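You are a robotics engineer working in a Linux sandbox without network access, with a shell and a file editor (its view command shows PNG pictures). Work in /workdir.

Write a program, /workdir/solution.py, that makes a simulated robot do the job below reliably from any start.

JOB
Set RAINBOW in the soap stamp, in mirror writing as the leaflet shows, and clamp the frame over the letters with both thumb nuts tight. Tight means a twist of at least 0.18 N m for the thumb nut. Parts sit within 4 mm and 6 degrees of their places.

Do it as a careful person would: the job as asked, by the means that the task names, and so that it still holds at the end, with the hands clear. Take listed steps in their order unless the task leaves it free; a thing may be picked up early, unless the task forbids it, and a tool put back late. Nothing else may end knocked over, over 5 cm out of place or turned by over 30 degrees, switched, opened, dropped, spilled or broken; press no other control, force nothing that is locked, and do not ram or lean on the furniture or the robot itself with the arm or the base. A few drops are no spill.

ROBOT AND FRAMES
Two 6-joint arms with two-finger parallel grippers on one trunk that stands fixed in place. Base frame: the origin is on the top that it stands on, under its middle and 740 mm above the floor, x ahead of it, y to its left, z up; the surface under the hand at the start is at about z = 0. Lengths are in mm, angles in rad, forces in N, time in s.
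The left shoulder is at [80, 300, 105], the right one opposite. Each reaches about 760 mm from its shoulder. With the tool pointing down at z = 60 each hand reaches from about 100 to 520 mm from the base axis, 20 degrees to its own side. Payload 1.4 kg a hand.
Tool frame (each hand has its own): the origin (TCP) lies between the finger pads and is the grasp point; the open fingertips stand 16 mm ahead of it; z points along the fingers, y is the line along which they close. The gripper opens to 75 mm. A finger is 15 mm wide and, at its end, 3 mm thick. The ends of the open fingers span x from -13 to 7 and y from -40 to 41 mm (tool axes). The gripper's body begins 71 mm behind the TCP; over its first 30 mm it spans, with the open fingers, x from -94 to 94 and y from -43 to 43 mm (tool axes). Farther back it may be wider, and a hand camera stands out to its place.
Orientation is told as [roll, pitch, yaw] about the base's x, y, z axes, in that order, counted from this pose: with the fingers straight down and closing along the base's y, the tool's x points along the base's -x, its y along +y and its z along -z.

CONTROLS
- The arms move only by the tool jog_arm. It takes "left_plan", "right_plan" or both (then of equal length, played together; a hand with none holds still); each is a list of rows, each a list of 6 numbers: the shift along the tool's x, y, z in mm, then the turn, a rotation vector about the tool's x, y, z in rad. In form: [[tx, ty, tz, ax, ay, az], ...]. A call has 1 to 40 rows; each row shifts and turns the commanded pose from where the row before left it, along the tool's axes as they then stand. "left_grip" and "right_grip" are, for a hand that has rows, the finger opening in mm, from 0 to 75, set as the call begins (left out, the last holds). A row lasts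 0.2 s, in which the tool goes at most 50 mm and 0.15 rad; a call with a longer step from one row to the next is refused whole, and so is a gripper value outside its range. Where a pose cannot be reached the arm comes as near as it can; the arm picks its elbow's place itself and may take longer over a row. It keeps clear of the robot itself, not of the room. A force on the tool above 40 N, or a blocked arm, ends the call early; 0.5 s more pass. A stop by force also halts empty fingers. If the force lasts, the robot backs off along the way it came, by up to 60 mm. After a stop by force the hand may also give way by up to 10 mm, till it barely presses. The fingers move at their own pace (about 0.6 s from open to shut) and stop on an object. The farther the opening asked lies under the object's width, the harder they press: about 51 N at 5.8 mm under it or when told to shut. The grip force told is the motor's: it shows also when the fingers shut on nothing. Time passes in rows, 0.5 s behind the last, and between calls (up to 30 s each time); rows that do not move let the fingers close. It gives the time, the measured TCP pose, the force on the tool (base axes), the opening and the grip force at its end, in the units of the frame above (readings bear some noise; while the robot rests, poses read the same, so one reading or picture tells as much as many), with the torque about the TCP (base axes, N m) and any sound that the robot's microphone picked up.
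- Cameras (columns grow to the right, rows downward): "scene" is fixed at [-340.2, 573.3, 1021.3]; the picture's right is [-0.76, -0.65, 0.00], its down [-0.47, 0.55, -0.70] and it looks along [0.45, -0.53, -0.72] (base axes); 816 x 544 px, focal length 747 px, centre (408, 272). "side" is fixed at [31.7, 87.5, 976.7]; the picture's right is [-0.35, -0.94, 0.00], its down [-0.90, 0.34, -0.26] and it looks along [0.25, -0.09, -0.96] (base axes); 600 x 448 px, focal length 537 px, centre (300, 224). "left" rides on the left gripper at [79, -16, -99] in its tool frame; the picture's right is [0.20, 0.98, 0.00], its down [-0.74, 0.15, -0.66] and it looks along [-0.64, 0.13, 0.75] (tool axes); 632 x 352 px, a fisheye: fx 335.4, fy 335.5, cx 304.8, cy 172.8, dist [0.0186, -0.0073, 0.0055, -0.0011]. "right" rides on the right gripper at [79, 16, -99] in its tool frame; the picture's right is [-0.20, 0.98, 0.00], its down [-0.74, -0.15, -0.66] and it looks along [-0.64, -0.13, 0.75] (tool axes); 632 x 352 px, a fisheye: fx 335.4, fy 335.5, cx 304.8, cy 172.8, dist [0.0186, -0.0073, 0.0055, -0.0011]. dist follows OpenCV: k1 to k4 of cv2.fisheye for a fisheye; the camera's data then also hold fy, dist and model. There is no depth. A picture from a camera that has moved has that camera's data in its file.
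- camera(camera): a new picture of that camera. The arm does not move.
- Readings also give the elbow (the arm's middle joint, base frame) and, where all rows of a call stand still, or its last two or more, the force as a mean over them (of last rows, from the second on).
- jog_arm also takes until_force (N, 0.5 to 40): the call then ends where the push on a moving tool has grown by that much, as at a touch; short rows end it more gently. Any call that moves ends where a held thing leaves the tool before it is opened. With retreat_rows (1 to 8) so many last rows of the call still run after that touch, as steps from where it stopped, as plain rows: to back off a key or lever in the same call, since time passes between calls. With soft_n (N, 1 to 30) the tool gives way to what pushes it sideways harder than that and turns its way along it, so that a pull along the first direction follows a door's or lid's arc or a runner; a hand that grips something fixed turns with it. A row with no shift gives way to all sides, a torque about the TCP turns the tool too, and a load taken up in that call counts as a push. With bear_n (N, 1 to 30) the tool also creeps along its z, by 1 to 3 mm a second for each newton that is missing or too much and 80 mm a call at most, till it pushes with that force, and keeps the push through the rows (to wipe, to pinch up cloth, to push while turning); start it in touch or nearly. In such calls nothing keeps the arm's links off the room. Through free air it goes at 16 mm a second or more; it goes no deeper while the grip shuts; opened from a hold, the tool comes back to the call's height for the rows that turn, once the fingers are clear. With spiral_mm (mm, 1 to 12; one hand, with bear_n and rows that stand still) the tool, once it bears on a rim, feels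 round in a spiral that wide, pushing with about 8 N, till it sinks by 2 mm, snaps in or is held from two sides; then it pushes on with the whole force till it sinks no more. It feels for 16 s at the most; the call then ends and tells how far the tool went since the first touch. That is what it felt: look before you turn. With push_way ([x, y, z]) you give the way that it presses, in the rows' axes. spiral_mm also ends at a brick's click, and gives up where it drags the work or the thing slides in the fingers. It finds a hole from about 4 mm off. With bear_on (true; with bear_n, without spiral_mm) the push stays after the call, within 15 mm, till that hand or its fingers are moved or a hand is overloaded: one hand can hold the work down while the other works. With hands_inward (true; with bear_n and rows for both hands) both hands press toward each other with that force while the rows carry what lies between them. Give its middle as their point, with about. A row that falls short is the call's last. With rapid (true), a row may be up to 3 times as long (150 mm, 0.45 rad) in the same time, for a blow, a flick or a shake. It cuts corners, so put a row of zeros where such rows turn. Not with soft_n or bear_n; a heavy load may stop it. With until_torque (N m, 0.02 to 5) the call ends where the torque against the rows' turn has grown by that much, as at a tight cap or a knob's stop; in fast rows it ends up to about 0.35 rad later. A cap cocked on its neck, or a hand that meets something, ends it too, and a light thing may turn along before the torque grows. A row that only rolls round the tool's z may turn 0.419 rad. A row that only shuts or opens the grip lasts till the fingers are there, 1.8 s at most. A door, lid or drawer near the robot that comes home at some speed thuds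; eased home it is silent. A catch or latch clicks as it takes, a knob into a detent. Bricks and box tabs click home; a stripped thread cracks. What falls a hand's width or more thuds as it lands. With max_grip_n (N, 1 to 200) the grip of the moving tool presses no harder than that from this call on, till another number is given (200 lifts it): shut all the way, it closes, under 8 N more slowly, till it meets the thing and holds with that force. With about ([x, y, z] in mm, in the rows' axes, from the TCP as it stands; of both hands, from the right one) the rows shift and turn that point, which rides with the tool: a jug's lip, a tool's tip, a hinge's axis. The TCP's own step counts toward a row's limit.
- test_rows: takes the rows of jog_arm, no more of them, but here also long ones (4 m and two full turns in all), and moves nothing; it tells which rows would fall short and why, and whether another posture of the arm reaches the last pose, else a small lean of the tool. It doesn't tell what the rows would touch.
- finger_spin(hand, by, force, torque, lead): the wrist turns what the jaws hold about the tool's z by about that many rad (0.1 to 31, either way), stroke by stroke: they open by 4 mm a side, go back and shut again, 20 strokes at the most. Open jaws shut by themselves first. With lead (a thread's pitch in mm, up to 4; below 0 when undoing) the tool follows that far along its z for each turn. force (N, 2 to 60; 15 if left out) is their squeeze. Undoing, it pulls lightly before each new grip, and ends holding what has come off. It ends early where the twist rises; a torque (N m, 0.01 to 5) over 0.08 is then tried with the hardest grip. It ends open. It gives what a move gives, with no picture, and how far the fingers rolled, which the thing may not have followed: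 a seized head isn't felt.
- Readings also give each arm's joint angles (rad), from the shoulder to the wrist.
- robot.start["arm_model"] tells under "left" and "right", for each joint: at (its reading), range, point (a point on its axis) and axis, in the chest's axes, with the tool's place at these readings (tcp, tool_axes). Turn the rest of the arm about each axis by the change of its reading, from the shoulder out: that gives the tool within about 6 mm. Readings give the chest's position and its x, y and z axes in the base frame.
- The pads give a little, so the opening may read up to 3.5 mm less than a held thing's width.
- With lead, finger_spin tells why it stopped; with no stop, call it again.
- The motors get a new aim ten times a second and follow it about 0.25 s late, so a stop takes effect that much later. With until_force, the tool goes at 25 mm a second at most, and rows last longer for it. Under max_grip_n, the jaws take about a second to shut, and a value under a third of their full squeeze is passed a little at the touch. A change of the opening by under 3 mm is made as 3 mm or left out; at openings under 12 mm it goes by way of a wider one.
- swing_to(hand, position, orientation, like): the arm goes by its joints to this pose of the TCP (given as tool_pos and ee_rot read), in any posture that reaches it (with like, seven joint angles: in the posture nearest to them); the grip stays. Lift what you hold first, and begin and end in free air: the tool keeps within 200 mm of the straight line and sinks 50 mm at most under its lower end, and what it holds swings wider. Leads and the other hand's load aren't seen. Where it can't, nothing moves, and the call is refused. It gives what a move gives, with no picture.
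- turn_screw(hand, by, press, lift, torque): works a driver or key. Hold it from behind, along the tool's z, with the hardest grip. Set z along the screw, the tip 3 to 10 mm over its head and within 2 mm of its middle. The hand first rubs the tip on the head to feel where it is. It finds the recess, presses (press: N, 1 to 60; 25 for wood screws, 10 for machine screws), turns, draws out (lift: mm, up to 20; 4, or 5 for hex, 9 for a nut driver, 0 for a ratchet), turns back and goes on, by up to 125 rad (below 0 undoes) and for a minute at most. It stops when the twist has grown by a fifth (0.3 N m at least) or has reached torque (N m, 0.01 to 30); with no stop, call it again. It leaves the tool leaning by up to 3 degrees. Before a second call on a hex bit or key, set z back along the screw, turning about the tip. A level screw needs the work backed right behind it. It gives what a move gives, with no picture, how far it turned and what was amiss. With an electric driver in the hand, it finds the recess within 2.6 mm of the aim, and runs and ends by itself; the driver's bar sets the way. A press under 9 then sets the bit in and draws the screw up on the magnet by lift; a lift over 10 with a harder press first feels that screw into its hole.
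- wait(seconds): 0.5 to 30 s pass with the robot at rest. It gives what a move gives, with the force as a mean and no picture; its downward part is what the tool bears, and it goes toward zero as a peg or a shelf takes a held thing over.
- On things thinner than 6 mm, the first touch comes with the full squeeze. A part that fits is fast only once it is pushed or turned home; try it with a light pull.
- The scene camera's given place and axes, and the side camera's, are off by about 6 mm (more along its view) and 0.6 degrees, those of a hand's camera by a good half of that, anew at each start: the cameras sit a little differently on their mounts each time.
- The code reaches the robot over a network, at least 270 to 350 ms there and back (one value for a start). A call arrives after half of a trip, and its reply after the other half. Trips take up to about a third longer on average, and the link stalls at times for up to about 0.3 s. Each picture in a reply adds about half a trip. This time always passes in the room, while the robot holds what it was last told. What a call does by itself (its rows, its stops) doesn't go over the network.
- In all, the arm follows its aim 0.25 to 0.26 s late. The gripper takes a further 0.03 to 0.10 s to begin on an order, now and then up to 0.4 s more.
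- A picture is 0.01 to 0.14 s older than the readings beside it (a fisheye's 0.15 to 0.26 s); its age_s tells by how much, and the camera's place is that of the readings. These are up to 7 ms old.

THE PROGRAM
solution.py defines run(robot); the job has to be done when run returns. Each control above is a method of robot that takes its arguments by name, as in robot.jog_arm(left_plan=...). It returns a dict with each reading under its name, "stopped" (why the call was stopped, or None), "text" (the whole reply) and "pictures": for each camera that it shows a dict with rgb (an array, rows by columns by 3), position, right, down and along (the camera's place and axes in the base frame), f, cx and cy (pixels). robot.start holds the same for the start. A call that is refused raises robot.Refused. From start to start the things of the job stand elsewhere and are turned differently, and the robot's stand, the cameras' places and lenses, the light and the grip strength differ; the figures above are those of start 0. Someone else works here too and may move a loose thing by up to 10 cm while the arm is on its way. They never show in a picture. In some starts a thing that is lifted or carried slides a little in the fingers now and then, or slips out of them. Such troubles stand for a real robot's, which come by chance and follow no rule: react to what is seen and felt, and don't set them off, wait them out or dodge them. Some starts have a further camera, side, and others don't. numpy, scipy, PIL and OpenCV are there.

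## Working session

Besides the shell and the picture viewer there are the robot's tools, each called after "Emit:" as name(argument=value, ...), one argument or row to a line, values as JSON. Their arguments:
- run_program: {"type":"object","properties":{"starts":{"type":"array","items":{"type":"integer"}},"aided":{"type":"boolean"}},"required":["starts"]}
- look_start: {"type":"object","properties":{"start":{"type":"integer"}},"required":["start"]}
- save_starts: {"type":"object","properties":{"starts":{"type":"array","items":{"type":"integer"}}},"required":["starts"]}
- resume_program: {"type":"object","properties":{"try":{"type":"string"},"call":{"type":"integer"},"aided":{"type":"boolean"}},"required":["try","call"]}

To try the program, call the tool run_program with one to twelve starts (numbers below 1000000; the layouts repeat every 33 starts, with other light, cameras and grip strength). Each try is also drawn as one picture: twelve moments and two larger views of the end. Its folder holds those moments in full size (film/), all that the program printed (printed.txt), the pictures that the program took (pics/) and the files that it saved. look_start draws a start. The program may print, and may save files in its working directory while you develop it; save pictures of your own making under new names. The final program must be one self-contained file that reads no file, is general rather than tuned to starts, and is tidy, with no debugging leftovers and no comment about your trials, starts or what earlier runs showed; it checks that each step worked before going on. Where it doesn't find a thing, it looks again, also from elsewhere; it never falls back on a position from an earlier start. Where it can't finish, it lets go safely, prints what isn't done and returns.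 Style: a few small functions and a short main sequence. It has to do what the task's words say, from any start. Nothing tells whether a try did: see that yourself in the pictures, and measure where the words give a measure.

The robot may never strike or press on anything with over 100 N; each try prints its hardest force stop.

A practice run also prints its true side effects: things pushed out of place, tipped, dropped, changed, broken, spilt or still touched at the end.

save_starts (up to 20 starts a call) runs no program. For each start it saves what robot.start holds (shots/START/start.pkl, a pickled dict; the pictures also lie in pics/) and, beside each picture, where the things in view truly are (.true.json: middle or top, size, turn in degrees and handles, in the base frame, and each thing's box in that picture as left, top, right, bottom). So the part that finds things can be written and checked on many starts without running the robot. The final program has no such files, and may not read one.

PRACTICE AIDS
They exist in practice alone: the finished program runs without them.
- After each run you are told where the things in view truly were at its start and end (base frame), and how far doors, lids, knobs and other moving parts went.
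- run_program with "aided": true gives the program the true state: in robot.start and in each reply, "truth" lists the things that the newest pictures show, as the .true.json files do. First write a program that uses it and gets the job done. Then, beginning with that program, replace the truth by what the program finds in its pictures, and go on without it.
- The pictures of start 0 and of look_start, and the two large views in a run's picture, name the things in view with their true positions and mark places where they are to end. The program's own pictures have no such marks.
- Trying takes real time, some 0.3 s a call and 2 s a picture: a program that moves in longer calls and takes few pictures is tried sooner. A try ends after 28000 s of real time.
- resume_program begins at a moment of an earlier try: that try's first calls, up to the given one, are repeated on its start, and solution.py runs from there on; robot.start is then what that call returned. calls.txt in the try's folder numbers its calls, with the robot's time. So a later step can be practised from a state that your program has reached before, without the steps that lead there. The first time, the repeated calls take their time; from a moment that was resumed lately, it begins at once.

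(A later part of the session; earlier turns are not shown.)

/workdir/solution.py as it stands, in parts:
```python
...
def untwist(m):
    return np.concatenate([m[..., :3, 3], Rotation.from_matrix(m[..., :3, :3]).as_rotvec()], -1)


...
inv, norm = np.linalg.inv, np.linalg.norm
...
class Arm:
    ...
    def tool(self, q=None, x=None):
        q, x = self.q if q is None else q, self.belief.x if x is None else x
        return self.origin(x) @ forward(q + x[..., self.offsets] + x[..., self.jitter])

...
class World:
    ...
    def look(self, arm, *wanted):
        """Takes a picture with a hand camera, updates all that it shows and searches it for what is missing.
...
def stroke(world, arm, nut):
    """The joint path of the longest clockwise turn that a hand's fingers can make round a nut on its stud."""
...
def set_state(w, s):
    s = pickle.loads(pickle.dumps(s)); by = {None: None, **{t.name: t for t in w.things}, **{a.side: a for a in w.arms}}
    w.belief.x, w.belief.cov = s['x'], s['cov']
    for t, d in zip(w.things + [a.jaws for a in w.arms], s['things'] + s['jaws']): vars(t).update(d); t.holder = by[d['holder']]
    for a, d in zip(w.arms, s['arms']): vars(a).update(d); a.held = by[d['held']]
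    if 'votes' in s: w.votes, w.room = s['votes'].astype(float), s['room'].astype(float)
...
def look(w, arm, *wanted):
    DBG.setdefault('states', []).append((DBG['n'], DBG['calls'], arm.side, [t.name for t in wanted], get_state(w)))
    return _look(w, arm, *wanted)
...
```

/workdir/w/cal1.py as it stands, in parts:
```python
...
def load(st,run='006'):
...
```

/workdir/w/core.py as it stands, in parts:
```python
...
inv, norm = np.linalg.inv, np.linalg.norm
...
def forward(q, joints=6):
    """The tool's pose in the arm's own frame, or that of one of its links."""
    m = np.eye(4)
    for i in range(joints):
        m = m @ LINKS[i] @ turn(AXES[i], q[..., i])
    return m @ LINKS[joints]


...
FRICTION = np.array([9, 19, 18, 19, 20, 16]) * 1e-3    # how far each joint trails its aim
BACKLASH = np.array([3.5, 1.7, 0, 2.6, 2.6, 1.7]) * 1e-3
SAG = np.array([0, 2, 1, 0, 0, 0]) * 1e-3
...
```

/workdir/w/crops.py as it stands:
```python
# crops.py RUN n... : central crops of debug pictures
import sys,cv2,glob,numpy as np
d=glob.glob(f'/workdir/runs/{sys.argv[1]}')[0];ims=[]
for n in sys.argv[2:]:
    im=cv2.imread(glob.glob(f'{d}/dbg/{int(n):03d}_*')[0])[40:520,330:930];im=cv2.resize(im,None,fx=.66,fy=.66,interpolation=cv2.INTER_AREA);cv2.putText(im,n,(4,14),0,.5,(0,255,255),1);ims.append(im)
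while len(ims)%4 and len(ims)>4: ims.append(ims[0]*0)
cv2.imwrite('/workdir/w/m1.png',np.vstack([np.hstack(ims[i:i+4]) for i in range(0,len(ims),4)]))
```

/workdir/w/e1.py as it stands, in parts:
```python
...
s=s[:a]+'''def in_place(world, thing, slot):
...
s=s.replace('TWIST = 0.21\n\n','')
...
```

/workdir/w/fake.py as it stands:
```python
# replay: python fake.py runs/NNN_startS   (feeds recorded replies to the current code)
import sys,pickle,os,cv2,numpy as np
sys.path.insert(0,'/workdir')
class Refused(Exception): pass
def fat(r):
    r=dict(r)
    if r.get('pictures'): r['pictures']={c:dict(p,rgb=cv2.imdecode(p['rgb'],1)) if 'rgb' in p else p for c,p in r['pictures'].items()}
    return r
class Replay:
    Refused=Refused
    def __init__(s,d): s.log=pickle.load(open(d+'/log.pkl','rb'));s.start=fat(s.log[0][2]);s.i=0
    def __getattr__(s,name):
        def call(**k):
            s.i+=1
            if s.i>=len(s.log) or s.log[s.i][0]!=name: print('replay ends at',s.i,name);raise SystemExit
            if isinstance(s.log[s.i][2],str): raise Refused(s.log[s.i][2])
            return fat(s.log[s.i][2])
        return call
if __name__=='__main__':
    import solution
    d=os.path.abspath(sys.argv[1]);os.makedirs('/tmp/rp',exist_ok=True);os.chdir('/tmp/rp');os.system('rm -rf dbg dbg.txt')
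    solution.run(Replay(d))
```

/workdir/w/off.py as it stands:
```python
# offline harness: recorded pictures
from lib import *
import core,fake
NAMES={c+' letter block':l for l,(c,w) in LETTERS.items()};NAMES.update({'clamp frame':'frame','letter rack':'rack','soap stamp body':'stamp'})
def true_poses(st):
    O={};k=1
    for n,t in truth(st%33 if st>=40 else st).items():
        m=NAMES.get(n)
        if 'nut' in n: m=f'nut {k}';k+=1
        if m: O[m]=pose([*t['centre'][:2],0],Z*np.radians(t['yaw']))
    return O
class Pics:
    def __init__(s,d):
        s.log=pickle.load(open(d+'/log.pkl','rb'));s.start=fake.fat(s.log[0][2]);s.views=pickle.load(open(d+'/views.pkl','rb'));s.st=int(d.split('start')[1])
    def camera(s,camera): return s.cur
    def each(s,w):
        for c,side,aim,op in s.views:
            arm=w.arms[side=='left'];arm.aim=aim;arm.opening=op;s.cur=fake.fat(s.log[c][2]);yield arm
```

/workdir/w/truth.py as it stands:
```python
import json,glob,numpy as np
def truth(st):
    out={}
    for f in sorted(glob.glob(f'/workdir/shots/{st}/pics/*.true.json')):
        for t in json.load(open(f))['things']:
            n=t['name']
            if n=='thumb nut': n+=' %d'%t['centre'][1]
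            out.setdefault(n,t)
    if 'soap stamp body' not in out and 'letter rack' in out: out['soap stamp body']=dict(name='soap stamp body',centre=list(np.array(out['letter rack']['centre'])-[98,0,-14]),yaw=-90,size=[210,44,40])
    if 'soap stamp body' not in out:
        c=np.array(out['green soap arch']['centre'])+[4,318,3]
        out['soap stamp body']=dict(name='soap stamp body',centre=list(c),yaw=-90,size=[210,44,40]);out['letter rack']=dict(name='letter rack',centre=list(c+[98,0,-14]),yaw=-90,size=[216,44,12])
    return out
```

```bash
cd /workdir/w; grep -v "test_rows: None" ../runs/036_start11/dbg.txt | sed -n '/==== mount O/,$p' | cut -c1-200 | head -50; echo; grep -v "test_rows: None" ../runs/036_start4/dbg.txt | sed -n '/==== mount nut 1/,$p' | cut -c1-220 | head -120
```

```text
==== mount O at call 265
plan O left 463 [125. -75.   0.] cost=10.6 direct=16.9 least=2.3 tool=[[0.0, 0.0, -1.0], [0.0, 5.5, 31.0]]
trouble the robot is in the way of its left arm
plan O left 481 [ 110. -150.    0.] cost=11.9 direct=16.9 least=2.3 tool=[[-0.0, -0.3, -1.0], [0.0, 6.0, 29.8]]
trouble the robot is in the way of its left arm
plan O right 758 [320.  30.   0.] cost=10.8 direct=16.9 least=2.3 tool=[[-0.5, 0.0, -0.9], [2.0, -0.0, 35.4]]
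trouble the robot is in the way of its right arm
plan O left 503 [125. -75.   0.] cost=12.0 direct=36.9 least=2.3 tool=[[-0.0, -0.5, -0.9], [0.0, 5.9, 33.2]]
trouble the robot is in the way of its left arm
plan O left 187 [125. -75.   0.] cost=13.0 direct=36.9 least=2.3 tool=[[-0.5, 0.0, -0.9], [3.7, 0.0, 34.4]]
trouble the robot is in the way of its left arm
plan O right 746 [320.  45.   0.] cost=12.8 direct=36.9 least=2.3 tool=[[-0.7, 0.0, -0.7], [7.1, -0.0, 33.0]]
trouble the robot is in the way of its right arm
plan O left 1095 [125. -75.   0.] cost=14.9 direct=36.9 least=2.3 tool=[[-0.0, -0.3, -1.0], [0.0, 0.1, 34.9]]
trouble the robot is in the way of its left arm
plan O left 161 [320.  15.   0.] cost=14.3 direct=36.9 least=2.3 tool=[[-0.3, 0.0, -1.0], [9.7, 0.0, 36.0]]
trouble the robot is in the way of its left arm
plan O left 518 [ 110. -150.    0.] cost=15.0 direct=36.9 least=2.3 tool=[[-0.0, -0.7, -0.7], [0.0, 8.8, 31.3]]
trouble the robot is in the way of its left arm
plan O left 1117 [ 110. -105.    0.] cost=15.7 direct=36.9 least=2.3 tool=[[-0.0, -0.0, -1.0], [0.0, 1.0, 38.0]]
trouble the robot is in the way of its left arm
plan O left 450 [125. -75.   0.] cost=19.3 direct=36.9 least=2.3 tool=[[0.0, 0.3, -1.0], [0.0, 0.9, 38.8]]
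trouble the robot is in the way of its left arm
plan O left 463 [125. -75.   0.] cost=30.6 direct=36.9 least=2.3 tool=[[0.0, 0.0, -1.0], [0.0, 5.5, 31.0]]
trouble the robot is in the way of its left arm
plan O right 758 [320.  15.   0.] cost=30.8 direct=36.9 least=2.3 tool=[[-0.5, 0.0, -0.9], [2.0, -0.0, 35.4]]
trouble the robot is in the way of its right arm
plan O left 478 [110. -90.   0.] cost=31.6 direct=56.9 least=2.3 tool=[[-0.0, -0.3, -1.0], [0.0, 7.9, 29.2]]
trouble the robot is in the way of its left arm
plan O left 187 [ 110. -150.    0.] cost=32.5 direct=56.9 least=2.3 tool=[[-0.5, 0.0, -0.9], [3.7, 0.0, 34.4]]
trouble the robot is in the way of its left arm
plan O left 503 [125. -75.   0.] cost=32.0 direct=56.9 least=2.3 tool=[[-0.0, -0.5, -0.9], [0.0, 5.9, 33.2]]
trouble the robot is in the way of its left arm
plan O right 746 [125. -75.   0.] cost=33.6 direct=56.9 least=2.3 tool=[[-0.7, 0.0, -0.7], [7.1, -0.0, 33.0]]
trouble the robot is in the way of its right arm
plan O left 1095 [320.  30.   0.] cost=34.4 direct=56.9 least=2.3 tool=[[-0.0, -0.3, -1.0], [0.0, 0.1, 34.9]]
trouble the robot is in the way of its left arm
plan O left 161 [ 110. -150.    0.] cost=34.7 direct=56.9 least=2.3 tool=[[-0.3, 0.0, -1.0], [9.7, 0.0, 36.0]]
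trouble the robot is in the way of its left arm
plan O left 518 [215. -60.   0.] cost=35.2 direct=56.9 least=2.3 tool=[[-0.0, -0.7, -0.7], [0.0, 8.8, 31.3]]
trouble the robot is in the way of its left arm
plan O left 1117 [125. -75.   0.] cost=35.7 direct=56.9 least=2.3 tool=[[-0.0, -0.0, -1.0], [0.0, 1.0, 38.0]]
trouble the robot is in the way of its left arm
plan O left 450 [125. -75.   0.] cost=39.3 direct=56.9 least=2.3 tool=[[0.0, 0.3, -1.0], [0.0, 0.9, 38.8]]
trouble the robot is in the way of its left arm
plan O left 463 [125. -75.   0.] cost=50.6 direct=56.9 least=2.3 tool=[[0.0, 0.0, -1.0], [0.0, 5.5, 31.0]]
trouble the robot is in the way of its left arm
plan O right 758 [320.  15.   0.] cost=50.8 direct=56.9 least=2.3 tool=[[-0.5, 0.0, -0.9], [2.0, -0.0, 35.4]]
trouble the robot is in the way of its right arm
plan O left 478 [125. -75.   0.] cost=51.2 direct=76.9 least=2.3 tool=[[-0.0, -0.3, -1.0], [0.0, 7.9, 29.2]]

==== mount nut 1 at call 301
plan nut 1 right 134 direct cost=2.1 direct=2.1 least=1.6 tool=[[-0.0, 0.0, -1.0], [0.0, -0.0, 18.0]]
#61 c304 look r [388. -90.  76.] ['nut 1']: rack .58m.53/.44/.98/8 nut 1 .86m.76/1/.85/0 ?nut 2[520,-152].57 nut 2 .36m.52/1/.64/3
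grip nut 1 [ 0.48  0.94  1.19  0.    0.01 -0.  ] [2.7, 5.0, 4.8]
#62 c316 look r [ 218. -231.   87.] ['nut 1', 'stamp', 'frame']: nut 1 .75m.68/.94/.62/1 stamp .88m.48/.22/.75/1 frame .80m.65/.54/.94/4 rack .42m.47/.47/1/3
hold nut 1 24.0 [-0.55 -0.06 -2.16  0.   -0.02  0.  ]
#63 c318 look r [ 214. -228.   64.] ['nut 1', 'stamp', 'frame']: nut 1 .77m.69/.94/.81/1 stamp .85m.46/.20/.81/0 frame .81m.63/.47/.82/2 rack .35m.33/.21/.97/0
hold nut 1 24.0 [-0.69 -0.1  -1.78  0.    0.   -0.  ]
tap [-4.33 -2.5 ] [-3.25 -3.52] 3.3
tap [0. 0.] [ 0.25 -0.34] -0.0
#64 c330 look r [ 213. -231.  100.] ['nut 1', 'stamp']: stamp .85m.46/.20/.85/0 rack .38m.44/.45/1/0 nut 1 .84m.74/1/.58/0
after nut 1 True [ 0.14  0.84  0.52  0.   -0.    0.  ]
==== mount nut 2 at call 330
#65 c333 look r [321. -74. 175.] []: rack .68m.73/.97/.97/4
#66 c336 look r [ 278. -100.  166.] []: rack .57m.68/1/.98/5
#67 c339 look r [265. -69. 167.] []: rack .83m.51/.19/.97/2 ?nut 2[12,-78].77 nut 2 .79m.76/1/.90/1
plan nut 2 left 89 [140. 105.   0.] cost=8.0 direct=inf least=1.6 tool=[[-0.1, -0.6, -0.8], [1.1, 6.5, 17.4]]
#69 c347 look l [ 49. -88.  65.] ['nut 2']: nut 2 .97m.86/1/1/2
grip nut 2 [ 2.16  0.17 -3.08  0.    0.01 -0.01] [2.5, -0.3, 6.7]
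   c355 jog_arm: stopped in row 9 (left hand): the held thing left the tool; the commanded pose is now the measured one | stopped in row 9 (left hand): the held thing left the tool; the commanded pose is now the measured
trouble the left arm was stopped: stopped in row 9 (left hand): the held thing left the tool; the commanded pose is now the measured one
#70 c364 look l [  9. -73. 117.] ['nut 2']: stamp!! .01m.21/.26/.98/0 ?nut 2[30,-116].82 nut 2 .86m.80/1/.88/1
plan nut 2 left 152 direct cost=3.0 direct=3.0 least=1.6 tool=[[-0.0, 0.0, -1.0], [0.0, -0.0, 18.0]]
trouble the robot is in the way of its left arm
plan nut 2 left 134 direct cost=3.4 direct=3.4 least=1.6 tool=[[-0.0, 0.0, -1.0], [0.0, -0.0, 18.0]]
#71 c375 look l [  28. -116.   74.] ['nut 2']: nut 2 .87m.77/1/.83/0
   c377 jog_arm: None | 
trouble the left arm was stopped: out of reach
plan nut 2 right 188 direct cost=3.4 direct=3.4 least=1.6 tool=[[-0.0, -0.0, -1.0], [0.0, 0.0, 18.0]]
#72 c387 look r [  24. -124.   70.] ['nut 2']: stamp!! -.00m.19/.23/.40/4 nut 2 .83m.74/1/.72/1
grip nut 2 [-2.34  3.86  0.54 -0.03 -0.02 -0.  ] [1.4, 2.6, 15.5]
#73 c399 look r [214. -54.  83.] ['nut 2', 'stamp', 'frame']: nut 2!! .64m.61/.98/.43/2 frame .81m.48/.26/.50/5 rack .56m.63/.69/.99/1
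#74 c400 look r [214. -54.  83.] ['nut 2', 'stamp', 'frame']: nut 2 .68m.63/.96/.75/1 frame .80m.48/.26/.62/2 rack .58m.64/.69/1/0
hold nut 2 24.6 [-0.87  0.46  0.98  0.03  0.02  0.  ]
#75 c402 look r [211. -59.  60.] ['nut 2', 'stamp', 'frame']: nut 2 .79m.68/.96/.80/0 frame .80m.48/.18/.65/5 rack .53m.64/.76/.99/3
hold nut 2 24.6 [-1.43  0.41  1.86  0.03  0.02  0.  ]
tap [-1.71 -4.7 ] [ 4.23 -7.45] -3.2
tap [0. 0.] [ 3.57 -0.85] -2.7
tap [-0.81  0.74] [0.24 1.98] -6.3
#76 c421 look r [212. -59.  92.] ['nut 2', 'stamp']: rack .52m.60/.69/1/0 nut 2!! .77m.73/1/.33/10
#77 c424 look r [211. -57. 111.] ['nut 2']: rack .54m.66/.87/1/1 nut 2 .79m.72/1/.49/2
after nut 2 True [ 1.05  1.14 -0.93  0.    0.    0.  ]
#78 c427 look r [ 219. -233.   90.] ['nut 1', 'frame', 'stamp']: frame .73m.59/.46/.51/4 rack .70m.71/.78/1/5 nut 1 .80m.75/1/.51/8
stroke nut 1 right 37 [88.35 -0.45 38.12] clamp [216.0, -141.0, 27.0] yaw 90.0 t0 | thumb [216.0, -228.0, 43.0] yaw 67.0 t0
  felt 0.14 24.8 [4.1, 2.8, -2.5]
#79 c436 look r [ 215. -232.   88.] ['nut 1', 'frame', 'stamp']: frame!! .72m.56/.44/.45/4 rack .71m.71/.77/1/1 nut 1 .88m.77/1/.56/4
stroke nut 1 right 37 [88.26 -0.08 37.28] clamp [216.0, -140.0, 27.0] yaw 89.0 t0 | thumb [216.0, -229.0, 42.0] yaw 172.0 t0
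  felt 0.12 24.6 [3.9, 1.2, -1.9]
#80 c445 look r [ 214. -234.   88.] ['nut 1', 'frame', 'stamp']: frame .80m.59/.44/.45/3 rack .68m.70/.78/1/2 nut 1 .85m.76/1/.60/5
stroke nut 1 right 37 [88.47 -0.2  34.93] clamp [216.0, -140.0, 27.0] yaw 89.0 t0 | thumb [216.0, -229.0, 41.0] yaw -85.0 t0
trouble the fingers lost nut 1
#81 c451 look r [ 215. -232.   90.] ['nut 1', 'frame', 'stamp']: frame!! .74m.58/.45/.43/2 rack .68m.70/.78/.99/1 nut 1 .86m.77/1/.58/1
stroke nut 1 right 37 [87.87  0.07 34.23] clamp [217.0, -140.0, 27.0] yaw 90.0 t0 | thumb [217.0, -228.0, 41.0] yaw -75.0 t0
trouble the fingers lost nut 1
#82 c457 look r [ 216. -230.   88.] ['nut 1', 'frame', 'stamp']: frame!! .77m.58/.44/.44/1 rack .67m.69/.77/1/0 nut 1 .90m.77/1/.73/0
stroke nut 1 right 37 [87.96  0.03 34.46] clamp [217.0, -140.0, 27.0] yaw 90.0 t0 | thumb [218.0, -228.0, 41.0] yaw -56.0 t0
  felt 0.16 24.4 [3.9, 0.2, 0.7]
#83 c466 look r [ 214. -232.   88.] ['nut 1', 'frame', 'stamp']: frame .77m.58/.45/.56/2 rack .71m.71/.75/1/1 nut 1 .88m.77/1/.51/9
stroke nut 1 right 37 [88.61 -0.45 33.29] clamp [217.0, -140.0, 27.0] yaw 89.0 t0 | thumb [217.0, -229.0, 41.0] yaw 53.0 t0
  felt 0.1 24.2 [2.3, 0.8, 0.7]
#84 c475 look r [ 214. -233.   88.] ['nut 1', 'frame', 'stamp']: frame .77m.56/.42/.55/2 rack .68m.70/.78/1/1 nut 1 .85m.76/1/.52/7
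stroke nut 1 right 37 [88.5  -0.46 32.15] clamp [217.0, -140.0, 27.0] yaw 89.0 t0 | thumb [216.0, -229.0, 40.0] yaw 158.0 t0
  felt 0.11 24.0 [4.4, 0.3, -0.4]
#85 c484 look r [215. -56.  85.] ['nut 2', 'frame', 'stamp']: frame .74m.56/.45/.56/2 nut 2!! .66m.60/1/.30/2
stroke nut 2 right 35 [-88.    -0.    35.96] clamp [216.0, -140.0, 27.0] yaw 89.0 t0 | thumb [217.0, -53.0, 37.0] yaw -25.0 t180
  felt 0.04 24.4 [2.8, 1.0, 2.5]
#86 c492 look r [213. -53.  86.] ['nut 2', 'frame', 'stamp']: frame .73m.55/.41/.71/9 nut 2!! .73m.66/1/.42/4
stroke nut 2 right 35 [-88.    -0.    35.27] clamp [215.0, -140.0, 27.0] yaw 90.0 t0 | thumb [217.0, -53.0, 37.0] yaw 92.0 t180
trouble the fingers lost nut 2
#87 c498 look r [215. -55.  85.] ['nut 2', 'frame', 'stamp']: frame .82m.60/.42/.94/7 nut 2 .72m.64/1/.53/7
stroke nut 2 right 35 [-87.88   0.37  33.2 ] clamp [216.0, -141.0, 27.0] yaw 90.0 t0 | thumb [217.0, -53.0, 37.0] yaw 95.0 t180
  felt 0.04 24.0 [4.8, 0.0, 3.6]
#88 c507 look r [210. -55.  85.] ['nut 2', 'frame', 'stamp']: frame!! .74m.56/.44/.34/2 nut 2 .88m.74/.97/.70/1
stroke nut 2 right 35 [-87.91   0.04  30.34] clamp [215.0, -140.0, 27.0] yaw 90.0 t0 | thumb [216.0, -53.0, 37.0] yaw -142.0 t180
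trouble the fingers lost nut 2
#89 c513 look r [ 215. -232.   88.] ['nut 1', 'frame', 'stamp']: frame .79m.59/.45/.69/10 rack .69m.70/.78/1/1 nut 1 .89m.79/1/.58/1
stroke nut 1 right 37 [87.93 -0.08 32.28] clamp [217.0, -141.0, 27.0] yaw 90.0 t0 | thumb [216.0, -229.0, 39.0] yaw -96.0 t0
  felt 0.07 24.0 [-1.0, -1.6, 1.5]
  felt 0.06 24.0 [-1.8, -0.5, 0.8]
  felt 0.05 24.0 [-2.3, 1.1, 0.0]
  felt 0.14 24.0 [-1.2, -1.7, 0.6]
  felt 0.08 24.0 [-2.2, 0.7, 0.2]
  felt 0.09 24.0 [-4.7, 1.7, -0.6]
  felt 0.08 23.8 [-3.9, -0.9, -0.7]
  felt 0.13 23.8 [-4.1, 1.3, -1.3]
  felt 0.06 23.8 [-3.3, 1.4, -3.7]
  felt 0.1 23.8 [3.8, 5.4, -0.4]
  felt 0.09 23.8 [4.3, 6.7, -0.5]
  felt 0.05 23.8 [3.7, 4.6, 1.2]
  felt 0.08 23.8 [3.5, 5.6, -1.6]
  felt 0.09 23.8 [3.0, 6.9, 0.6]
  felt 0.12 23.8 [2.1, 7.8, -2.2]
  felt 0.09 23.8 [2.9, 6.5, -2.0]
  felt 0.14 23.8 [4.0, 1.3, -1.9]
  felt 0.1 23.8 [4.1, 1.9, -1.6]
#90 c538 look r [213. -57.  85.] ['nut 2', 'frame', 'stamp']: frame!! .79m.60/.44/.43/6 nut 2 .77m.70/1/.47/1
stroke nut 2 right 35 [-88.02   0.06  31.17] clamp [216.0, -140.0, 27.0] yaw 89.0 t0 | thumb [216.0, -53.0, 37.0] yaw -148.0 t180
trouble the fingers lost nut 2
#91 c544 look r [ 215. -234.   89.] ['nut 1', 'frame', 'stamp']: frame .76m.56/.42/.46/2 rack .69m.71/.79/1/3 nut 1 .85m.76/.96/.69/8
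stroke nut 1 right 37 [88.54 -0.12 30.7 ] clamp [217.0, -140.0, 27.0] yaw 89.0 t0 | thumb [216.0, -229.0, 39.0] yaw 11.0 t0
trouble the fingers lost nut 1
#92 c550 look r [212. -59.  85.] ['nut 2', 'frame', 'stamp']: frame .85m.61/.42/.82/2 nut 2 .89m.75/.96/.67/9
stroke nut 2 right 35 [-88.34   0.39  29.81] clamp [218.0, -140.0, 27.0] yaw 90.0 t0 | thumb [217.0, -53.0, 37.0] yaw -157.0 t180
trouble the fingers lost nut 2
#93 c556 look r [ 214. -234.   88.] ['nut 1', 'frame', 'stamp']: frame .76m.58/.41/.50/2 rack .69m.71/.79/1/1 nut 1 .94m.72/.83/.67/4
stroke nut 1 right 37 [88.31  0.05 27.92] clamp [218.0, -140.0, 27.0] yaw 89.0 t0 | thumb [217.0, -229.0, 39.0] yaw 20.0 t0
trouble the fingers lost nut 1
#94 c562 look r [215. -57.  86.] ['nut 2', 'frame', 'stamp']: frame .83m.62/.43/.94/3 nut 2 .89m.72/.88/.86/11
stroke nut 2 right 35 [-87.3   -0.01  28.33] clamp [218.0, -140.0, 27.0] yaw 90.0 t0 | thumb [218.0, -53.0, 37.0] yaw -150.0 t180
trouble the fingers lost nut 2
#95 c568 look r [ 216. -233.   89.] ['nut 1', 'frame', 'stamp']: frame .75m.56/.44/.53/5 rack .70m.71/.79/1/2 nut 1 .88m.75/.95/.71/2
stroke nut 1 right 37 [88.28 -0.16 29.39] clamp [218.0, -140.0, 27.0] yaw 90.0 t0 | thumb [218.0, -228.0, 39.0] yaw 14.0 t0
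  felt 0.08 24.0 [0.0, -3.9, -0.6]
  felt 0.11 23.8 [-1.7, 0.5, 1.5]
  felt 0.08 23.8 [-2.0, 0.6, 2.1]
  felt 0.04 23.8 [-2.3, 0.7, 0.5]
  felt 0.13 23.8 [-2.9, -0.2, 0.8]
  felt 0.1 23.8 [-3.6, -1.4, 0.3]
  felt 0.06 23.8 [-5.4, 0.5, 1.6]
  felt 0.09 23.8 [-4.5, 0.1, 0.3]
```

```bash
cd /workdir/w; export OMP_NUM_THREADS=1; python - <<'E'
import pickle,numpy as np
L=pickle.load(open('../runs/036_start4/log.pkl','rb'))
for i in list(range(436,468))+list(range(492,499)):
    n,k,r=L[i]
    if n=='jog_arm': print(i,len(k.get('right_plan',[])),{a:b for a,b in k.items() if 'plan' not in a},r['right_opening'],r['right_grasp_force'],r['right_tool_pos'],r['right_contact_force'],r['time_s'])
L=pickle.load(open('../runs/036_start11/log.pkl','rb'))
for i in range(262,290):
    n,k,r=L[i];print(i,n,len(k.get('right_plan',k.get('left_plan',[]))),list(k)[0],r['text'][:230] if n=='test_rows' else (r.get('right_tool_pos'),r.get('left_tool_pos')))
E
grep "stroke nut 2\|felt 0.[3-9]" ../runs/036_start4/dbg.txt | cut -c1-150 | tail -22
```

```text
437 9 {} 39.6 0.1 [213.8, -233.1, 46.5] [-1.4, -2.7, 8.0] 1203.0
438 10 {'max_grip_n': 200, 'right_grip': 0.0} 24.8 55.9 [218.0, -228.6, 46.4] [1.0, 0.5, 4.4] 1205.9
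439 40 {} 24.8 56.1 [215.7, -231.7, 46.2] [4.2, 3.4, -0.7] 1214.9
440 27 {} 24.6 56.3 [214.0, -230.1, 45.3] [3.9, 1.2, -1.9] 1221.1
441 10 {'max_grip_n': 200, 'right_grip': 40.0} 39.6 0.0 [216.0, -230.9, 46.4] [2.5, 2.0, 1.0] 1224.0
443 40 {'right_grip': 40.0} 39.6 0.2 [182.7, -252.0, 136.4] [3.7, 1.1, 1.6] 1233.3
444 25 {'right_grip': 40.0} 39.6 0.0 [216.3, -232.7, 86.9] [1.9, 1.4, 2.2] 1239.2
446 9 {} 39.2 0.1 [213.1, -233.9, 61.2] [-4.1, -1.6, 23.2] 1242.9
447 11 {'max_grip_n': 200, 'right_grip': 0.0} 0.0 39.2 [217.7, -234.9, 63.3] [-1.7, 1.7, 10.8] 1246.0
448 10 {'max_grip_n': 200, 'right_grip': 40.0} 39.6 0.1 [226.2, -226.6, 64.2] [1.0, 4.3, 7.1] 1248.8
450 10 {'right_grip': 40.0} 40.0 0.1 [216.1, -231.3, 88.7] [0.5, -0.7, -1.7] 1252.2
452 10 {} 39.6 0.2 [212.5, -233.7, 61.4] [-3.9, -0.9, 23.8] 1256.3
453 11 {'max_grip_n': 200, 'right_grip': 0.0} 0.0 42.8 [215.0, -233.8, 63.1] [-2.8, 1.9, 11.9] 1259.4
454 10 {'max_grip_n': 200, 'right_grip': 40.0} 40.0 0.0 [215.8, -232.9, 57.5] [-0.4, -0.9, 0.5] 1262.2
456 11 {'right_grip': 40.0} 40.0 0.1 [217.0, -229.4, 86.7] [0.6, -1.5, -2.0] 1265.8
458 10 {} 39.8 0.1 [213.9, -232.1, 46.7] [-1.1, -0.3, 5.9] 1269.7
459 10 {'max_grip_n': 200, 'right_grip': 0.0} 24.6 56.0 [217.9, -228.1, 46.5] [-2.3, 2.6, 7.2] 1272.5
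460 40 {} 24.4 56.6 [218.9, -232.1, 46.5] [5.2, 3.3, 0.7] 1281.4
461 27 {} 24.4 55.7 [215.0, -231.7, 45.3] [3.9, 0.2, 0.7] 1287.6
462 10 {'max_grip_n': 200, 'right_grip': 40.0} 40.4 0.0 [216.9, -232.6, 46.5] [2.3, 0.8, 1.0] 1290.5
464 40 {'right_grip': 40.0} 40.4 0.1 [183.1, -252.0, 137.4] [2.3, 0.9, 2.0] 1299.9
465 25 {'right_grip': 40.0} 40.4 0.0 [216.3, -231.1, 86.7] [0.5, 0.3, 1.8] 1305.8
467 9 {} 40.2 0.0 [213.1, -233.2, 46.7] [-2.2, -0.5, 7.0] 1309.8
493 9 {} 39.2 0.1 [216.5, -59.5, 56.1] [-3.4, -0.3, 14.7] 1423.7
494 10 {'max_grip_n': 200, 'right_grip': 0.0} 14.4 56.9 [220.3, -53.2, 56.6] [-0.7, 2.1, 9.6] 1426.5
495 10 {'max_grip_n': 200, 'right_grip': 40.0} 40.4 0.1 [217.6, -59.2, 50.1] [-1.3, -0.3, 0.2] 1429.4
497 12 {'right_grip': 40.0} 40.4 0.0 [217.2, -55.6, 84.8] [-1.7, -3.5, -1.5] 1433.1
262 jog_arm 30 right_plan ([169.3, 74.0, 48.8], [200.6, 482.8, 162.7])
263 jog_arm 10 right_plan ([170.0, 71.2, 46.9], [200.6, 482.8, 162.7])
264 jog_arm 10 right_plan ([170.1, 69.9, 97.6], [200.6, 482.8, 162.7])
265 camera 0 camera (None, None)
266 test_rows 32 right_plan every row is in reach
267 jog_arm 40 right_plan ([351.5, -328.5, 155.7], [200.6, 482.9, 162.8])
268 jog_arm 27 right_plan ([204.2, -483.8, 163.4], [200.6, 483.0, 162.8])
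269 test_rows 30 left_plan left hand would fall short: row 25, 26, 27, 28, 29, 30 (row 25: the arm would meet the robot's body; short by 4.0 mm and 0.017 rad; no clear posture reaches the last pose from here; it does with the tool turned by [-0.052, 0.262, 
270 test_rows 30 left_plan left hand would fall short: row 25, 26, 27, 28, 29, 30 (row 25: the arm would meet the robot's body; short by 4.0 mm and 0.017 rad; no clear posture reaches the last pose from here; it does with the tool turned by [-0.052, 0.262, 
271 test_rows 32 left_plan left hand would fall short: row 29, 30, 31, 32 (row 29: the arm would meet the robot's body; short by 24.0 mm and 0.0 rad; no clear posture reaches the last pose from here; it does with the tool turned by [-0.052, 0.262, -0.017] r
272 test_rows 34 left_plan left hand would fall short: row 31, 32, 33, 34 (row 31: the arm would meet the robot's body; short by 25.0 mm and 0.0 rad; no clear posture reaches the last pose from here; it does with the tool turned by [-0.052, 0.262, -0.017] r
273 test_rows 32 left_plan left hand would fall short: row 29, 30, 31, 32 (row 29: the arm would meet the robot's body; short by 33.0 mm and 0.052 rad; no clear posture reaches the last pose from here; it does with the tool turned by [-0.052, 0.262, -0.017]
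274 test_rows 32 left_plan left hand would fall short: row 29, 30, 31, 32 (row 29: the arm would meet the robot's body; short by 33.0 mm and 0.052 rad; no clear posture reaches the last pose from here; it does with the tool turned by [-0.052, 0.262, -0.017]
275 test_rows 35 left_plan left hand would fall short: row 32, 33, 34, 35 (row 32: the arm would meet the robot's body; short by 23.0 mm and 0.0 rad; no clear posture reaches the last pose from here; it does with the tool turned by [-0.052, 0.262, -0.017] r
276 test_rows 37 left_plan left hand would fall short: row 34, 35, 36, 37 (row 34: the arm would meet the robot's body; short by 24.0 mm and 0.0 rad; no clear posture reaches the last pose from here; it does with the tool turned by [-0.052, 0.262, -0.017] r
277 test_rows 25 left_plan left hand would fall short: row 23, 25 (row 23: the arm would meet the robot's body; short by 6.0 mm and 0.017 rad; another posture of the arm reaches the last pose)
278 test_rows 25 left_plan left hand would fall short: row 23, 25 (row 23: the arm would meet the robot's body; short by 6.0 mm and 0.017 rad; another posture of the arm reaches the last pose)
279 test_rows 28 left_plan left hand would fall short: row 28 (row 28: the arm would meet the robot's body; short by 47.0 mm and 0.035 rad; another posture of the arm reaches the last pose)
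280 test_rows 27 left_plan left hand would fall short: row 27 (row 27: the arm would meet the robot's body; short by 49.0 mm and 0.035 rad; another posture of the arm reaches the last pose)
281 test_rows 27 left_plan left hand would fall short: row 27 (row 27: the arm would meet the robot's body; short by 49.0 mm and 0.035 rad; another posture of the arm reaches the last pose)
282 test_rows 30 left_plan left hand would fall short: row 30 (row 30: the arm would meet the robot's body; short by 50.0 mm and 0.035 rad; another posture of the arm reaches the last pose)
283 test_rows 39 right_plan right hand would fall short: row 36, 37, 38, 39 (row 36: the arm would meet the robot's body; short by 25.0 mm and 0.052 rad; another posture of the arm reaches the last pose)
284 test_rows 39 right_plan right hand would fall short: row 36, 37, 38, 39 (row 36: the arm would meet the robot's body; short by 25.0 mm and 0.052 rad; another posture of the arm reaches the last pose)
285 test_rows 21 right_plan right hand would fall short: row 20, 21 (row 20: the arm would meet the robot's body; short by 42.0 mm and 0.052 rad; another posture of the arm reaches the last pose)
286 test_rows 23 right_plan right hand would fall short: row 22, 23 (row 22: the arm would meet the robot's body; short by 42.0 mm and 0.035 rad; another posture of the arm reaches the last pose)
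287 test_rows 39 right_plan right hand would fall short: row 36, 37, 38, 39 (row 36: the arm would meet the robot's body; short by 26.0 mm and 0.052 rad; another posture of the arm reaches the last pose)
288 test_rows 39 right_plan right hand would fall short: row 36, 37, 38, 39 (row 36: the arm would meet the robot's body; short by 26.0 mm and 0.052 rad; another posture of the arm reaches the last pose)
289 test_rows 21 right_plan right hand would fall short: row 20, 21 (row 20: the arm would meet the robot's body; short by 41.0 mm and 0.052 rad; another posture of the arm reaches the last pose)
stroke nut 2 right 35 [-88.    -0.    35.27] clamp [215.0, -140.0, 27.0] yaw 90.0 t0 | thumb [217.0, -53.0, 37.0] yaw 92.0 t180
stroke nut 2 right 35 [-87.88   0.37  33.2 ] clamp [216.0, -141.0, 27.0] yaw 90.0 t0 | thumb [217.0, -53.0, 37.0] yaw 95.0 t180
stroke nut 2 right 35 [-87.91   0.04  30.34] clamp [215.0, -140.0, 27.0] yaw 90.0 t0 | thumb [216.0, -53.0, 37.0] yaw -142.0 t180
stroke nut 2 right 35 [-88.02   0.06  31.17] clamp [216.0, -140.0, 27.0] yaw 89.0 t0 | thumb [216.0, -53.0, 37.0] yaw -148.0 t180
stroke nut 2 right 35 [-88.34   0.39  29.81] clamp [218.0, -140.0, 27.0] yaw 90.0 t0 | thumb [217.0, -53.0, 37.0] yaw -157.0 t180
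stroke nut 2 right 35 [-87.3   -0.01  28.33] clamp [218.0, -140.0, 27.0] yaw 90.0 t0 | thumb [218.0, -53.0, 37.0] yaw -150.0 t180
stroke nut 2 right 35 [-87.45  -0.27  30.34] clamp [217.0, -141.0, 27.0] yaw 89.0 t0 | thumb [218.0, -53.0, 37.0] yaw -146.0 t180
stroke nut 2 right 35 [-87.29  -0.2   31.42] clamp [217.0, -140.0, 27.0] yaw 89.0 t0 | thumb [217.0, -53.0, 37.0] yaw -149.0 t180
stroke nut 2 right 35 [-87.39  -0.35  32.1 ] clamp [217.0, -140.0, 27.0] yaw 89.0 t1 | thumb [217.0, -53.0, 38.0] yaw -149.0 t179
  felt 0.37 23.8 [-3.5, 0.2, -0.4]
  felt 0.49 23.8 [-3.4, 1.6, 0.6]
stroke nut 2 right 35 [-88.     0.    32.18] clamp [218.0, -140.0, 27.0] yaw 90.0 t1 | thumb [218.0, -53.0, 38.0] yaw -26.0 t179
  felt 0.54 23.8 [-4.8, 1.5, 0.2]
stroke nut 2 right 35 [-88.09  -0.01  31.5 ] clamp [217.0, -140.0, 27.0] yaw 90.0 t1 | thumb [217.0, -53.0, 38.0] yaw 86.0 t179
  felt 0.3 24.8 [2.8, 6.4, -0.5]
  felt 0.64 24.4 [3.6, 4.5, 0.6]
stroke nut 2 right 35 [-87.96   0.07  30.69] clamp [218.0, -140.0, 27.0] yaw 90.0 t1 | thumb [218.0, -53.0, 38.0] yaw -160.0 t179
stroke nut 2 right 35 [-88.7    0.49  29.44] clamp [218.0, -140.0, 27.0] yaw 90.0 t1 | thumb [217.0, -53.0, 38.0] yaw -46.0 t179
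stroke nut 2 right 35 [-88.16   0.36  27.85] clamp [218.0, -140.0, 27.0] yaw 90.0 t1 | thumb [218.0, -53.0, 38.0] yaw -41.0 t179
stroke nut 2 right 35 [-87.96   0.26  27.76] clamp [219.0, -140.0, 27.0] yaw 90.0 t1 | thumb [218.0, -53.0, 38.0] yaw -39.0 t179
stroke nut 2 right 35 [-88.     0.    29.44] clamp [218.0, -140.0, 27.0] yaw 91.0 t1 | thumb [216.0, -52.0, 38.0] yaw 82.0 t179
stroke nut 2 right 35 [-88.08   0.    31.11] clamp [219.0, -140.0, 27.0] yaw 90.0 t1 | thumb [218.0, -53.0, 38.0] yaw 83.0 t179
```

```bash
cd /workdir/w; python crops.py 036_start4 61 69 70 71 72 75 76 77
```

```text
(no output)
```

View /workdir/w/m1.png

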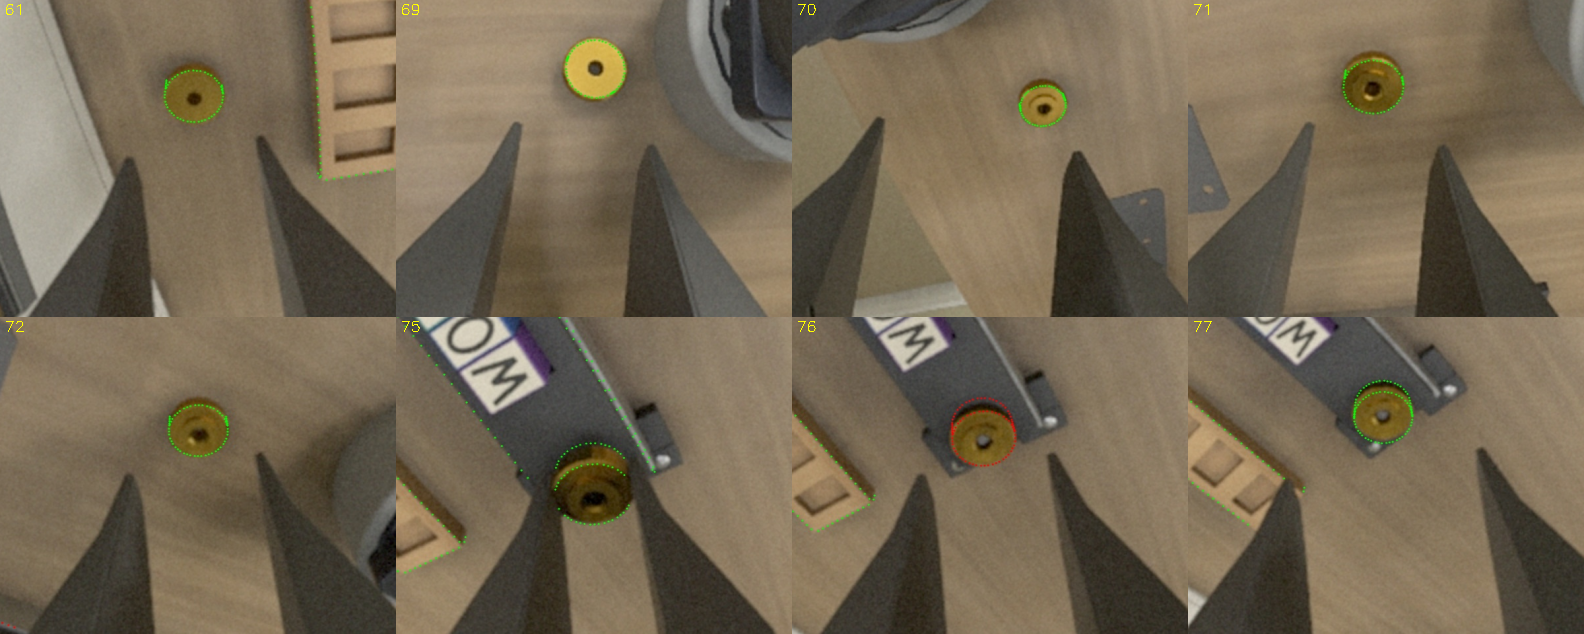

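```bash
cd /workdir/w; export OMP_NUM_THREADS=1; cat st.py relook.py; grep -c "left the tool" ../runs/*/dbg.txt | grep -v ":0"; ls ../runs/*/dbg.txt | wc -l; cat > t21.py <<'E'
import sys;sys.path.insert(0,'/workdir')
from off import *
import solution as S
d=sorted(glob.glob(f'/workdir/runs/{sys.argv[1]}*'))[0];R=Pics(d);os.chdir('/tmp/o');w=S.World(R)
states=pickle.load(open(d+'/states.pkl','rb'))[0];plays=pickle.load(open(d+'/plays.pkl','rb'))
for n,call,side,wanted,state in [s for s in states if s[3][1:]==['frame','stamp']][:int(sys.argv[2])]:
    S.set_state(w,state);arm=w.arms[side=='left'];R.cur=fake.fat(R.log[call+1][2]);by={t.name:t for t in w.things};nut=by[wanted[0]]
    w.look(arm,*[by[k] for k in wanted]);path=S.stroke(w,arm,nut);goal=arm.tool(path[0])
    p=[p for p in plays if p[0]>call+1][:2]
    print(n,side[0],'start',untwist(inv(goal)@arm.tool())[:3],'glide',untwist(inv(goal)@arm.tool(p[0][5]))[:3],'gripped',untwist(inv(goal)@arm.tool(p[1][5]))[:3],'dq',(p[0][5]-path[0])*1e3,'lead',(p[0][4][-1]-p[0][5])*1e3)
E
python t21.py 036_start4 8;python t21.py 036_start27 5
```

```text
# state at a mount of a run
from relook import *
from solution import *
def at_mount(run,name):
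    R,w,states,mounts=setup(run);set_state(w,mounts[name][1]);return w,R,states
# relook.py run n1 n2 ...  : redo single looks with the current code from the recorded state
import sys,pickle,os,glob
sys.path.insert(0,'/workdir')
from fake import *
import solution as S
def setup(run):
    d=glob.glob(f'/workdir/runs/{int(run):03d}_*')[0] if run.isdigit() else '/workdir/runs/'+run
    R=Replay(d);states,mounts=pickle.load(open(d+'/states.pkl','rb'))
    return R,S.World(R),{s[0]:s for s in states},mounts
def restore(R,w,st):
    n,call,side,wanted,state=st
    S.set_state(w,state);R.i=call;S.DBG['n']=n;S.DBG['calls']=call
    return [a for a in w.arms if a.side==side][0],[t for t in w.things if t.name in wanted]
if __name__=='__main__':
    R,w,states,_=setup(sys.argv[1]);os.makedirs('/tmp/rl',exist_ok=True);os.chdir('/tmp/rl');os.system('rm -rf dbg dbg.txt')
    S.dprint=lambda *a:print(' '.join(map(str,a))[:260])
    for n in sys.argv[2:]:
        arm,wanted=restore(R,w,states[int(n)])
        v=S._look(w,arm,*wanted)
        for t in wanted:
            if t.holder is arm: print('   hold',S.untwist(t.local()@S.grasps(t.shape)[0][t.grasp]))
            elif t.holder: print('   in stamp',S.untwist(t.local()))
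            else: print('  ',S.show(t))
../runs/018_start0/dbg.txt:1
../runs/019_start0/dbg.txt:2
../runs/023_start0/dbg.txt:2
../runs/027_start0/dbg.txt:1
../runs/028_start0/dbg.txt:4
../runs/029_start0/dbg.txt:6
../runs/032_start16/dbg.txt:2
../runs/036_start4/dbg.txt:2
39
78 r start [  4.13   2.43 -39.  ] glide [0.81 7.51 2.79] gripped [3.04 1.19 2.89] dq [-11.04 -12.91  19.37   6.84  10.01  -8.31] lead [ 23.4   31.68  -2.42 -28.47 -32.69  26.09]
79 r start [  0.83   3.04 -36.72] glide [-0.92  7.13  3.05] gripped [ 0.71 -0.    3.03] dq [ -3.57 -13.32  19.9    8.95   6.71  -9.62] lead [ 16.09  31.93  -2.85 -30.5  -29.32  27.48]
80 r start [  1.17   4.42 -37.3 ] glide [ -1.17   7.93 -11.63] gripped [  3.36   6.15 -13.76] dq [ -1.66 -20.25 -35.69  77.1    7.24  10.92] lead [ 18.97  41.45  51.14 -99.92 -30.41  16.89]
81 r start [  1.41   4.13 -39.07] glide [ -1.43   9.58 -11.79] gripped [  0.77   8.33 -13.51] dq [ -6.34 -28.4  -32.26  82.93   5.59  -2.38] lead [  18.77   47.11   49.25 -104.53  -28.18   19.88]
82 r start [  1.12   2.65 -36.79] glide [-0.92  8.37  2.86] gripped [0.78 1.92 2.99] dq [ -4.44 -10.63  17.68  15.52   7.73  -8.36] lead [ 11.59  26.39   0.83 -35.44 -29.85  14.62]
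83 r start [  1.37   4.41 -37.17] glide [-0.52  8.46  2.86] gripped [1.12 1.08 2.76] dq [-13.07  -6.02  14.1   21.14   3.19 -30.74] lead [ 24.98  24.3    3.11 -42.58 -25.77  45.14]
84 r start [  1.83   4.7  -36.75] glide [-0.43  8.68  3.04] gripped [1.67 1.51 2.85] dq [-15.32  -7.86  15.61  18.57   0.67 -21.77] lead [ 27.84  26.59   1.37 -40.18 -23.27  39.63]
85 r start [ -2.27   5.03 -33.58] glide [-4.94  6.93  3.83] gripped [-3.28  0.4   3.49] dq [12.03 -5.98 22.38  8.31  7.24 -3.15] lead [  0.72  24.56  -5.18 -30.17  15.55  20.5 ]
78 l start [  2.6    3.25 -40.39] glide [-1.03  0.75 -0.71] gripped [-1.13  0.49 -0.58] dq [ 1.9  -3.74  1.92  2.39 -0.66  4.14] lead [ 10.72  22.57  14.93 -23.93 -21.88 -21.92]
79 l start [ -0.05   0.12 -40.25] glide [ 0.68  1.54 -0.83] gripped [ 0.65  0.6  -0.8 ] dq [-3.89 -9.47  9.15 -5.3  -1.56  0.86] lead [ 10.54  28.17   7.84 -16.3   22.34 -18.66]
80 l start [ -2.86  -0.92 -39.96] glide [ 0.14  2.31 -0.43] gripped [ 0.67 -0.37 -0.19] dq [ -1.52 -11.24  13.62  -6.59   1.93   2.19] lead [-10.92  29.95   3.37 -15.   -15.15 -19.93]
81 l start [ -1.16   1.04 -39.82] glide [ 1.29  0.98 -1.62] gripped [ 1.36  0.75 -1.42] dq [-3.1  -7.09  3.38 -3.01  1.7  10.09] lead [ -9.4   25.8   13.61 -18.59 -24.31 -27.62]
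82 l start [ -1.8   -0.32 -40.03] glide [-0.55  1.51  0.25] gripped [-0.11  0.75  1.77] dq [  0.28 -11.78  17.07 -14.34  -0.5   11.37] lead [-12.77  30.46  -0.03  -7.26 -19.64 -29.16]
```

```bash
cd /workdir/w; export OMP_NUM_THREADS=1; cat > t22.py <<'E'
from lib import *
D=[]
for d in sorted(glob.glob('/workdir/runs/03[26]_*/plays.pkl')):
    P=pickle.load(open(d,'rb'))
    for c,side,q0,aim0,aims,q,F,k,t in P:
        if len(aims)<5: continue
        tool=forward(q)
        if tool[2,3]+105<62: continue
        move=aims[-1]-aims[-5];mono=(np.sign(np.diff(aims[-5:],axis=0))==np.sign(move)).all(0)
        D.append((d.split('/')[-2]+side[0],np.where(mono&(abs(move)>.012)&(abs(q-q0)>.02),np.sign(move),0),(aims[-1]-q)*1e3,q,move))
pickle.dump(D,open('lead.pkl','wb'))
for key in sorted({d[0] for d in D}):
    S=np.array([d[1] for d in D if d[0]==key]);L=np.array([d[2] for d in D if d[0]==key])
    if len(S)<25: continue
    f=lambda j,s:f"{L[S[:,j]==s,j].mean():3.0f}±{L[S[:,j]==s,j].std():<2.0f}" if (S[:,j]==s).sum()>2 else '   -  '
    print(key[4:].ljust(9),len(S),' | '.join(f(j,1)+f(j,-1) for j in range(6)))
E
python t22.py
```

```text
start11r  28    -     -   |    -     -   |    -     -   |    -     -   |    -     -   |    -     -  
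start16l  73    -  -21±3  |  17±3 -20±8  |  12±6 -20±4  |  27±7 -22±6  |    -     -   |    -     -  
start16r  48    -     -   |    -  -31±7  |  23±8 -22±8  |  22±5 -24±6  |    -     -   |    -     -  
start27l  30    -     -   |    -  -18±9  |    -  -26±9  |  22±7    -   |    -     -   |    -     -  
start27r  51    -     -   |    -  -27±5  |  16±5 -23±7  |  21±5 -23±5  |    -     -   |    -     -  
start4l   281    -     -   |    -     -   |    -     -   |    -     -   |    -     -   |    -     -  
start4r   355    -     -   |  18±4 -20±7  |  13±3 -23±3  |  22±4 -23±4  |    -     -   |    -     -  
start5l   68    -   -9±3  |  19±4 -26±4  |  17±5 -13±5  |  16±3 -22±4  |    -     -   |    -     -  
start5r   65    -     -   |    -  -27±4  |  16±6 -21±7  |  26±5 -22±4  |    -     -   |    -     -  
start9r   87    -     -   |    -  -23±7  |   8±8 -28±8  |  31±6 -15±7  |    -     -   |    -     -  
start11l  26    -     -   |    -  -27±4  |    -  -24±8  |  26±5    -   |    -     -   |    -     -  
start11r  42    -     -   |    -  -25±7  |  11±4 -21±4  |  22±3 -19±4  |    -     -   |    -     -  
start24l  66    -     -   |  21±2 -23±5  |  16±2 -23±8  |  18±7 -20±2  |    -     -   |    -     -  
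start24r  55    -     -   |    -  -26±5  |  15±3 -22±6  |  24±4 -27±3  |    -     -   |    -     -  
start27l  60    -     -   |    -  -25±6  |    -  -23±4  |  23±4    -   |    -     -   |    -     -  
start27r  55    -     -   |    -  -26±3  |  12±6 -26±7  |  22±5 -19±7  |    -     -   |    -     -  
start28l  78    -     -   |  23±7 -23±4  |   4±2 -22±6  |  24±3 -19±1  |    -     -   |    -  -13±7 
start28r  49    -     -   |  39±12-27±6  |   6±3 -31±15 |  31±8 -17±1  |    -     -   |    -     -  
start4l   25    -     -   |    -  -30±5  |    -  -23±12 |  24±11   -   |    -     -   |    -     -  
start4r   101    -     -   |  19±2 -22±7  |   3±10-25±10 |  26±6 -20±4  |    -     -   |  30±8    -  
```

```bash
cd /workdir/w; export OMP_NUM_THREADS=1; cat > t23.py <<'E'
from lib import *
band=FRICTION+BACKLASH
def sim(q,aims,up,dn):
    side=np.zeros(6)
    for a in aims:
        n=np.clip(q,a+SAG-up,a+SAG+dn);side=np.where(n!=q,np.sign(n-q),side);q=n
    return q,side
RUNS=[pickle.load(open(d,'rb')) for d in sorted(glob.glob('/workdir/runs/03[26]_*/plays.pkl'))]
for rate,share,src in ((0,0,'all'),(.3,0,'all'),(.5,0,'all'),(.3,.5,'all'),(.3,1,'all'),(.5,1,'all'),(.3,0,'travel'),(.5,0,'travel'),(.3,1,'travel'),(.5,1,'travel'),(.5,.5,'travel')):
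    E=[]
    for P in RUNS:
        B={s:[band.copy(),band.copy()] for s in('left','right')}
        for c,side,q0,aim0,aims,q,F,k,t in P:
            z=forward(q)[2,3]+105;up,dn=B[side]
            if len(aims)<2 or z<52 or k.get('max_grip_n'): continue
            p,s=sim(q0,aims,up,dn);travel='grip' in k
            if not travel and z<75 and forward(q0)[2,3]>forward(q)[2,3]+10: E.append((forward(p)-forward(q))[:3,3])
            if travel or src=='all':
                r=(p-q).clip(-.015,.015)*rate*(abs(p-q0)>.01)
                up+=r*((s>0)+share*(s<0));dn-=r*((s<0)+share*(s>0))
    E=np.array(E);print(rate,share,src,len(E),np.percentile(norm(E[:,:2],axis=1),[50,90,98]),np.percentile(abs(E[:,2]),[50,90,98]))
E
python t23.py
```

```text
0 0 all 199 [1.74 6.39 9.94] [ 1.5  6.4 10.4]
0.3 0 all 199 [1.33 3.92 6.75] [1.34 5.04 9.47]
0.5 0 all 199 [1.47 4.36 7.19] [1.4  5.07 9.46]
0.3 0.5 all 199 [1.26 3.54 6.43] [ 1.61  5.04 10.02]
0.3 1 all 199 [1.8  4.08 5.28] [ 1.33  6.23 11.3 ]
0.5 1 all 199 [1.92 4.01 5.34] [ 1.47  6.54 11.17]
0.3 0 travel 199 [1.47 5.72 7.92] [ 1.47  7.01 11.24]
0.5 0 travel 199 [1.51 5.37 8.58] [ 1.46  6.76 11.5 ]
0.3 1 travel 199 [1.87 4.05 5.07] [ 1.42  8.5  11.57]
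0.5 1 travel 199 [2.12 4.04 4.91] [ 1.46  8.85 11.15]
0.5 0.5 travel 199 [1.32 5.5  8.54] [ 1.58  7.33 10.82]
```

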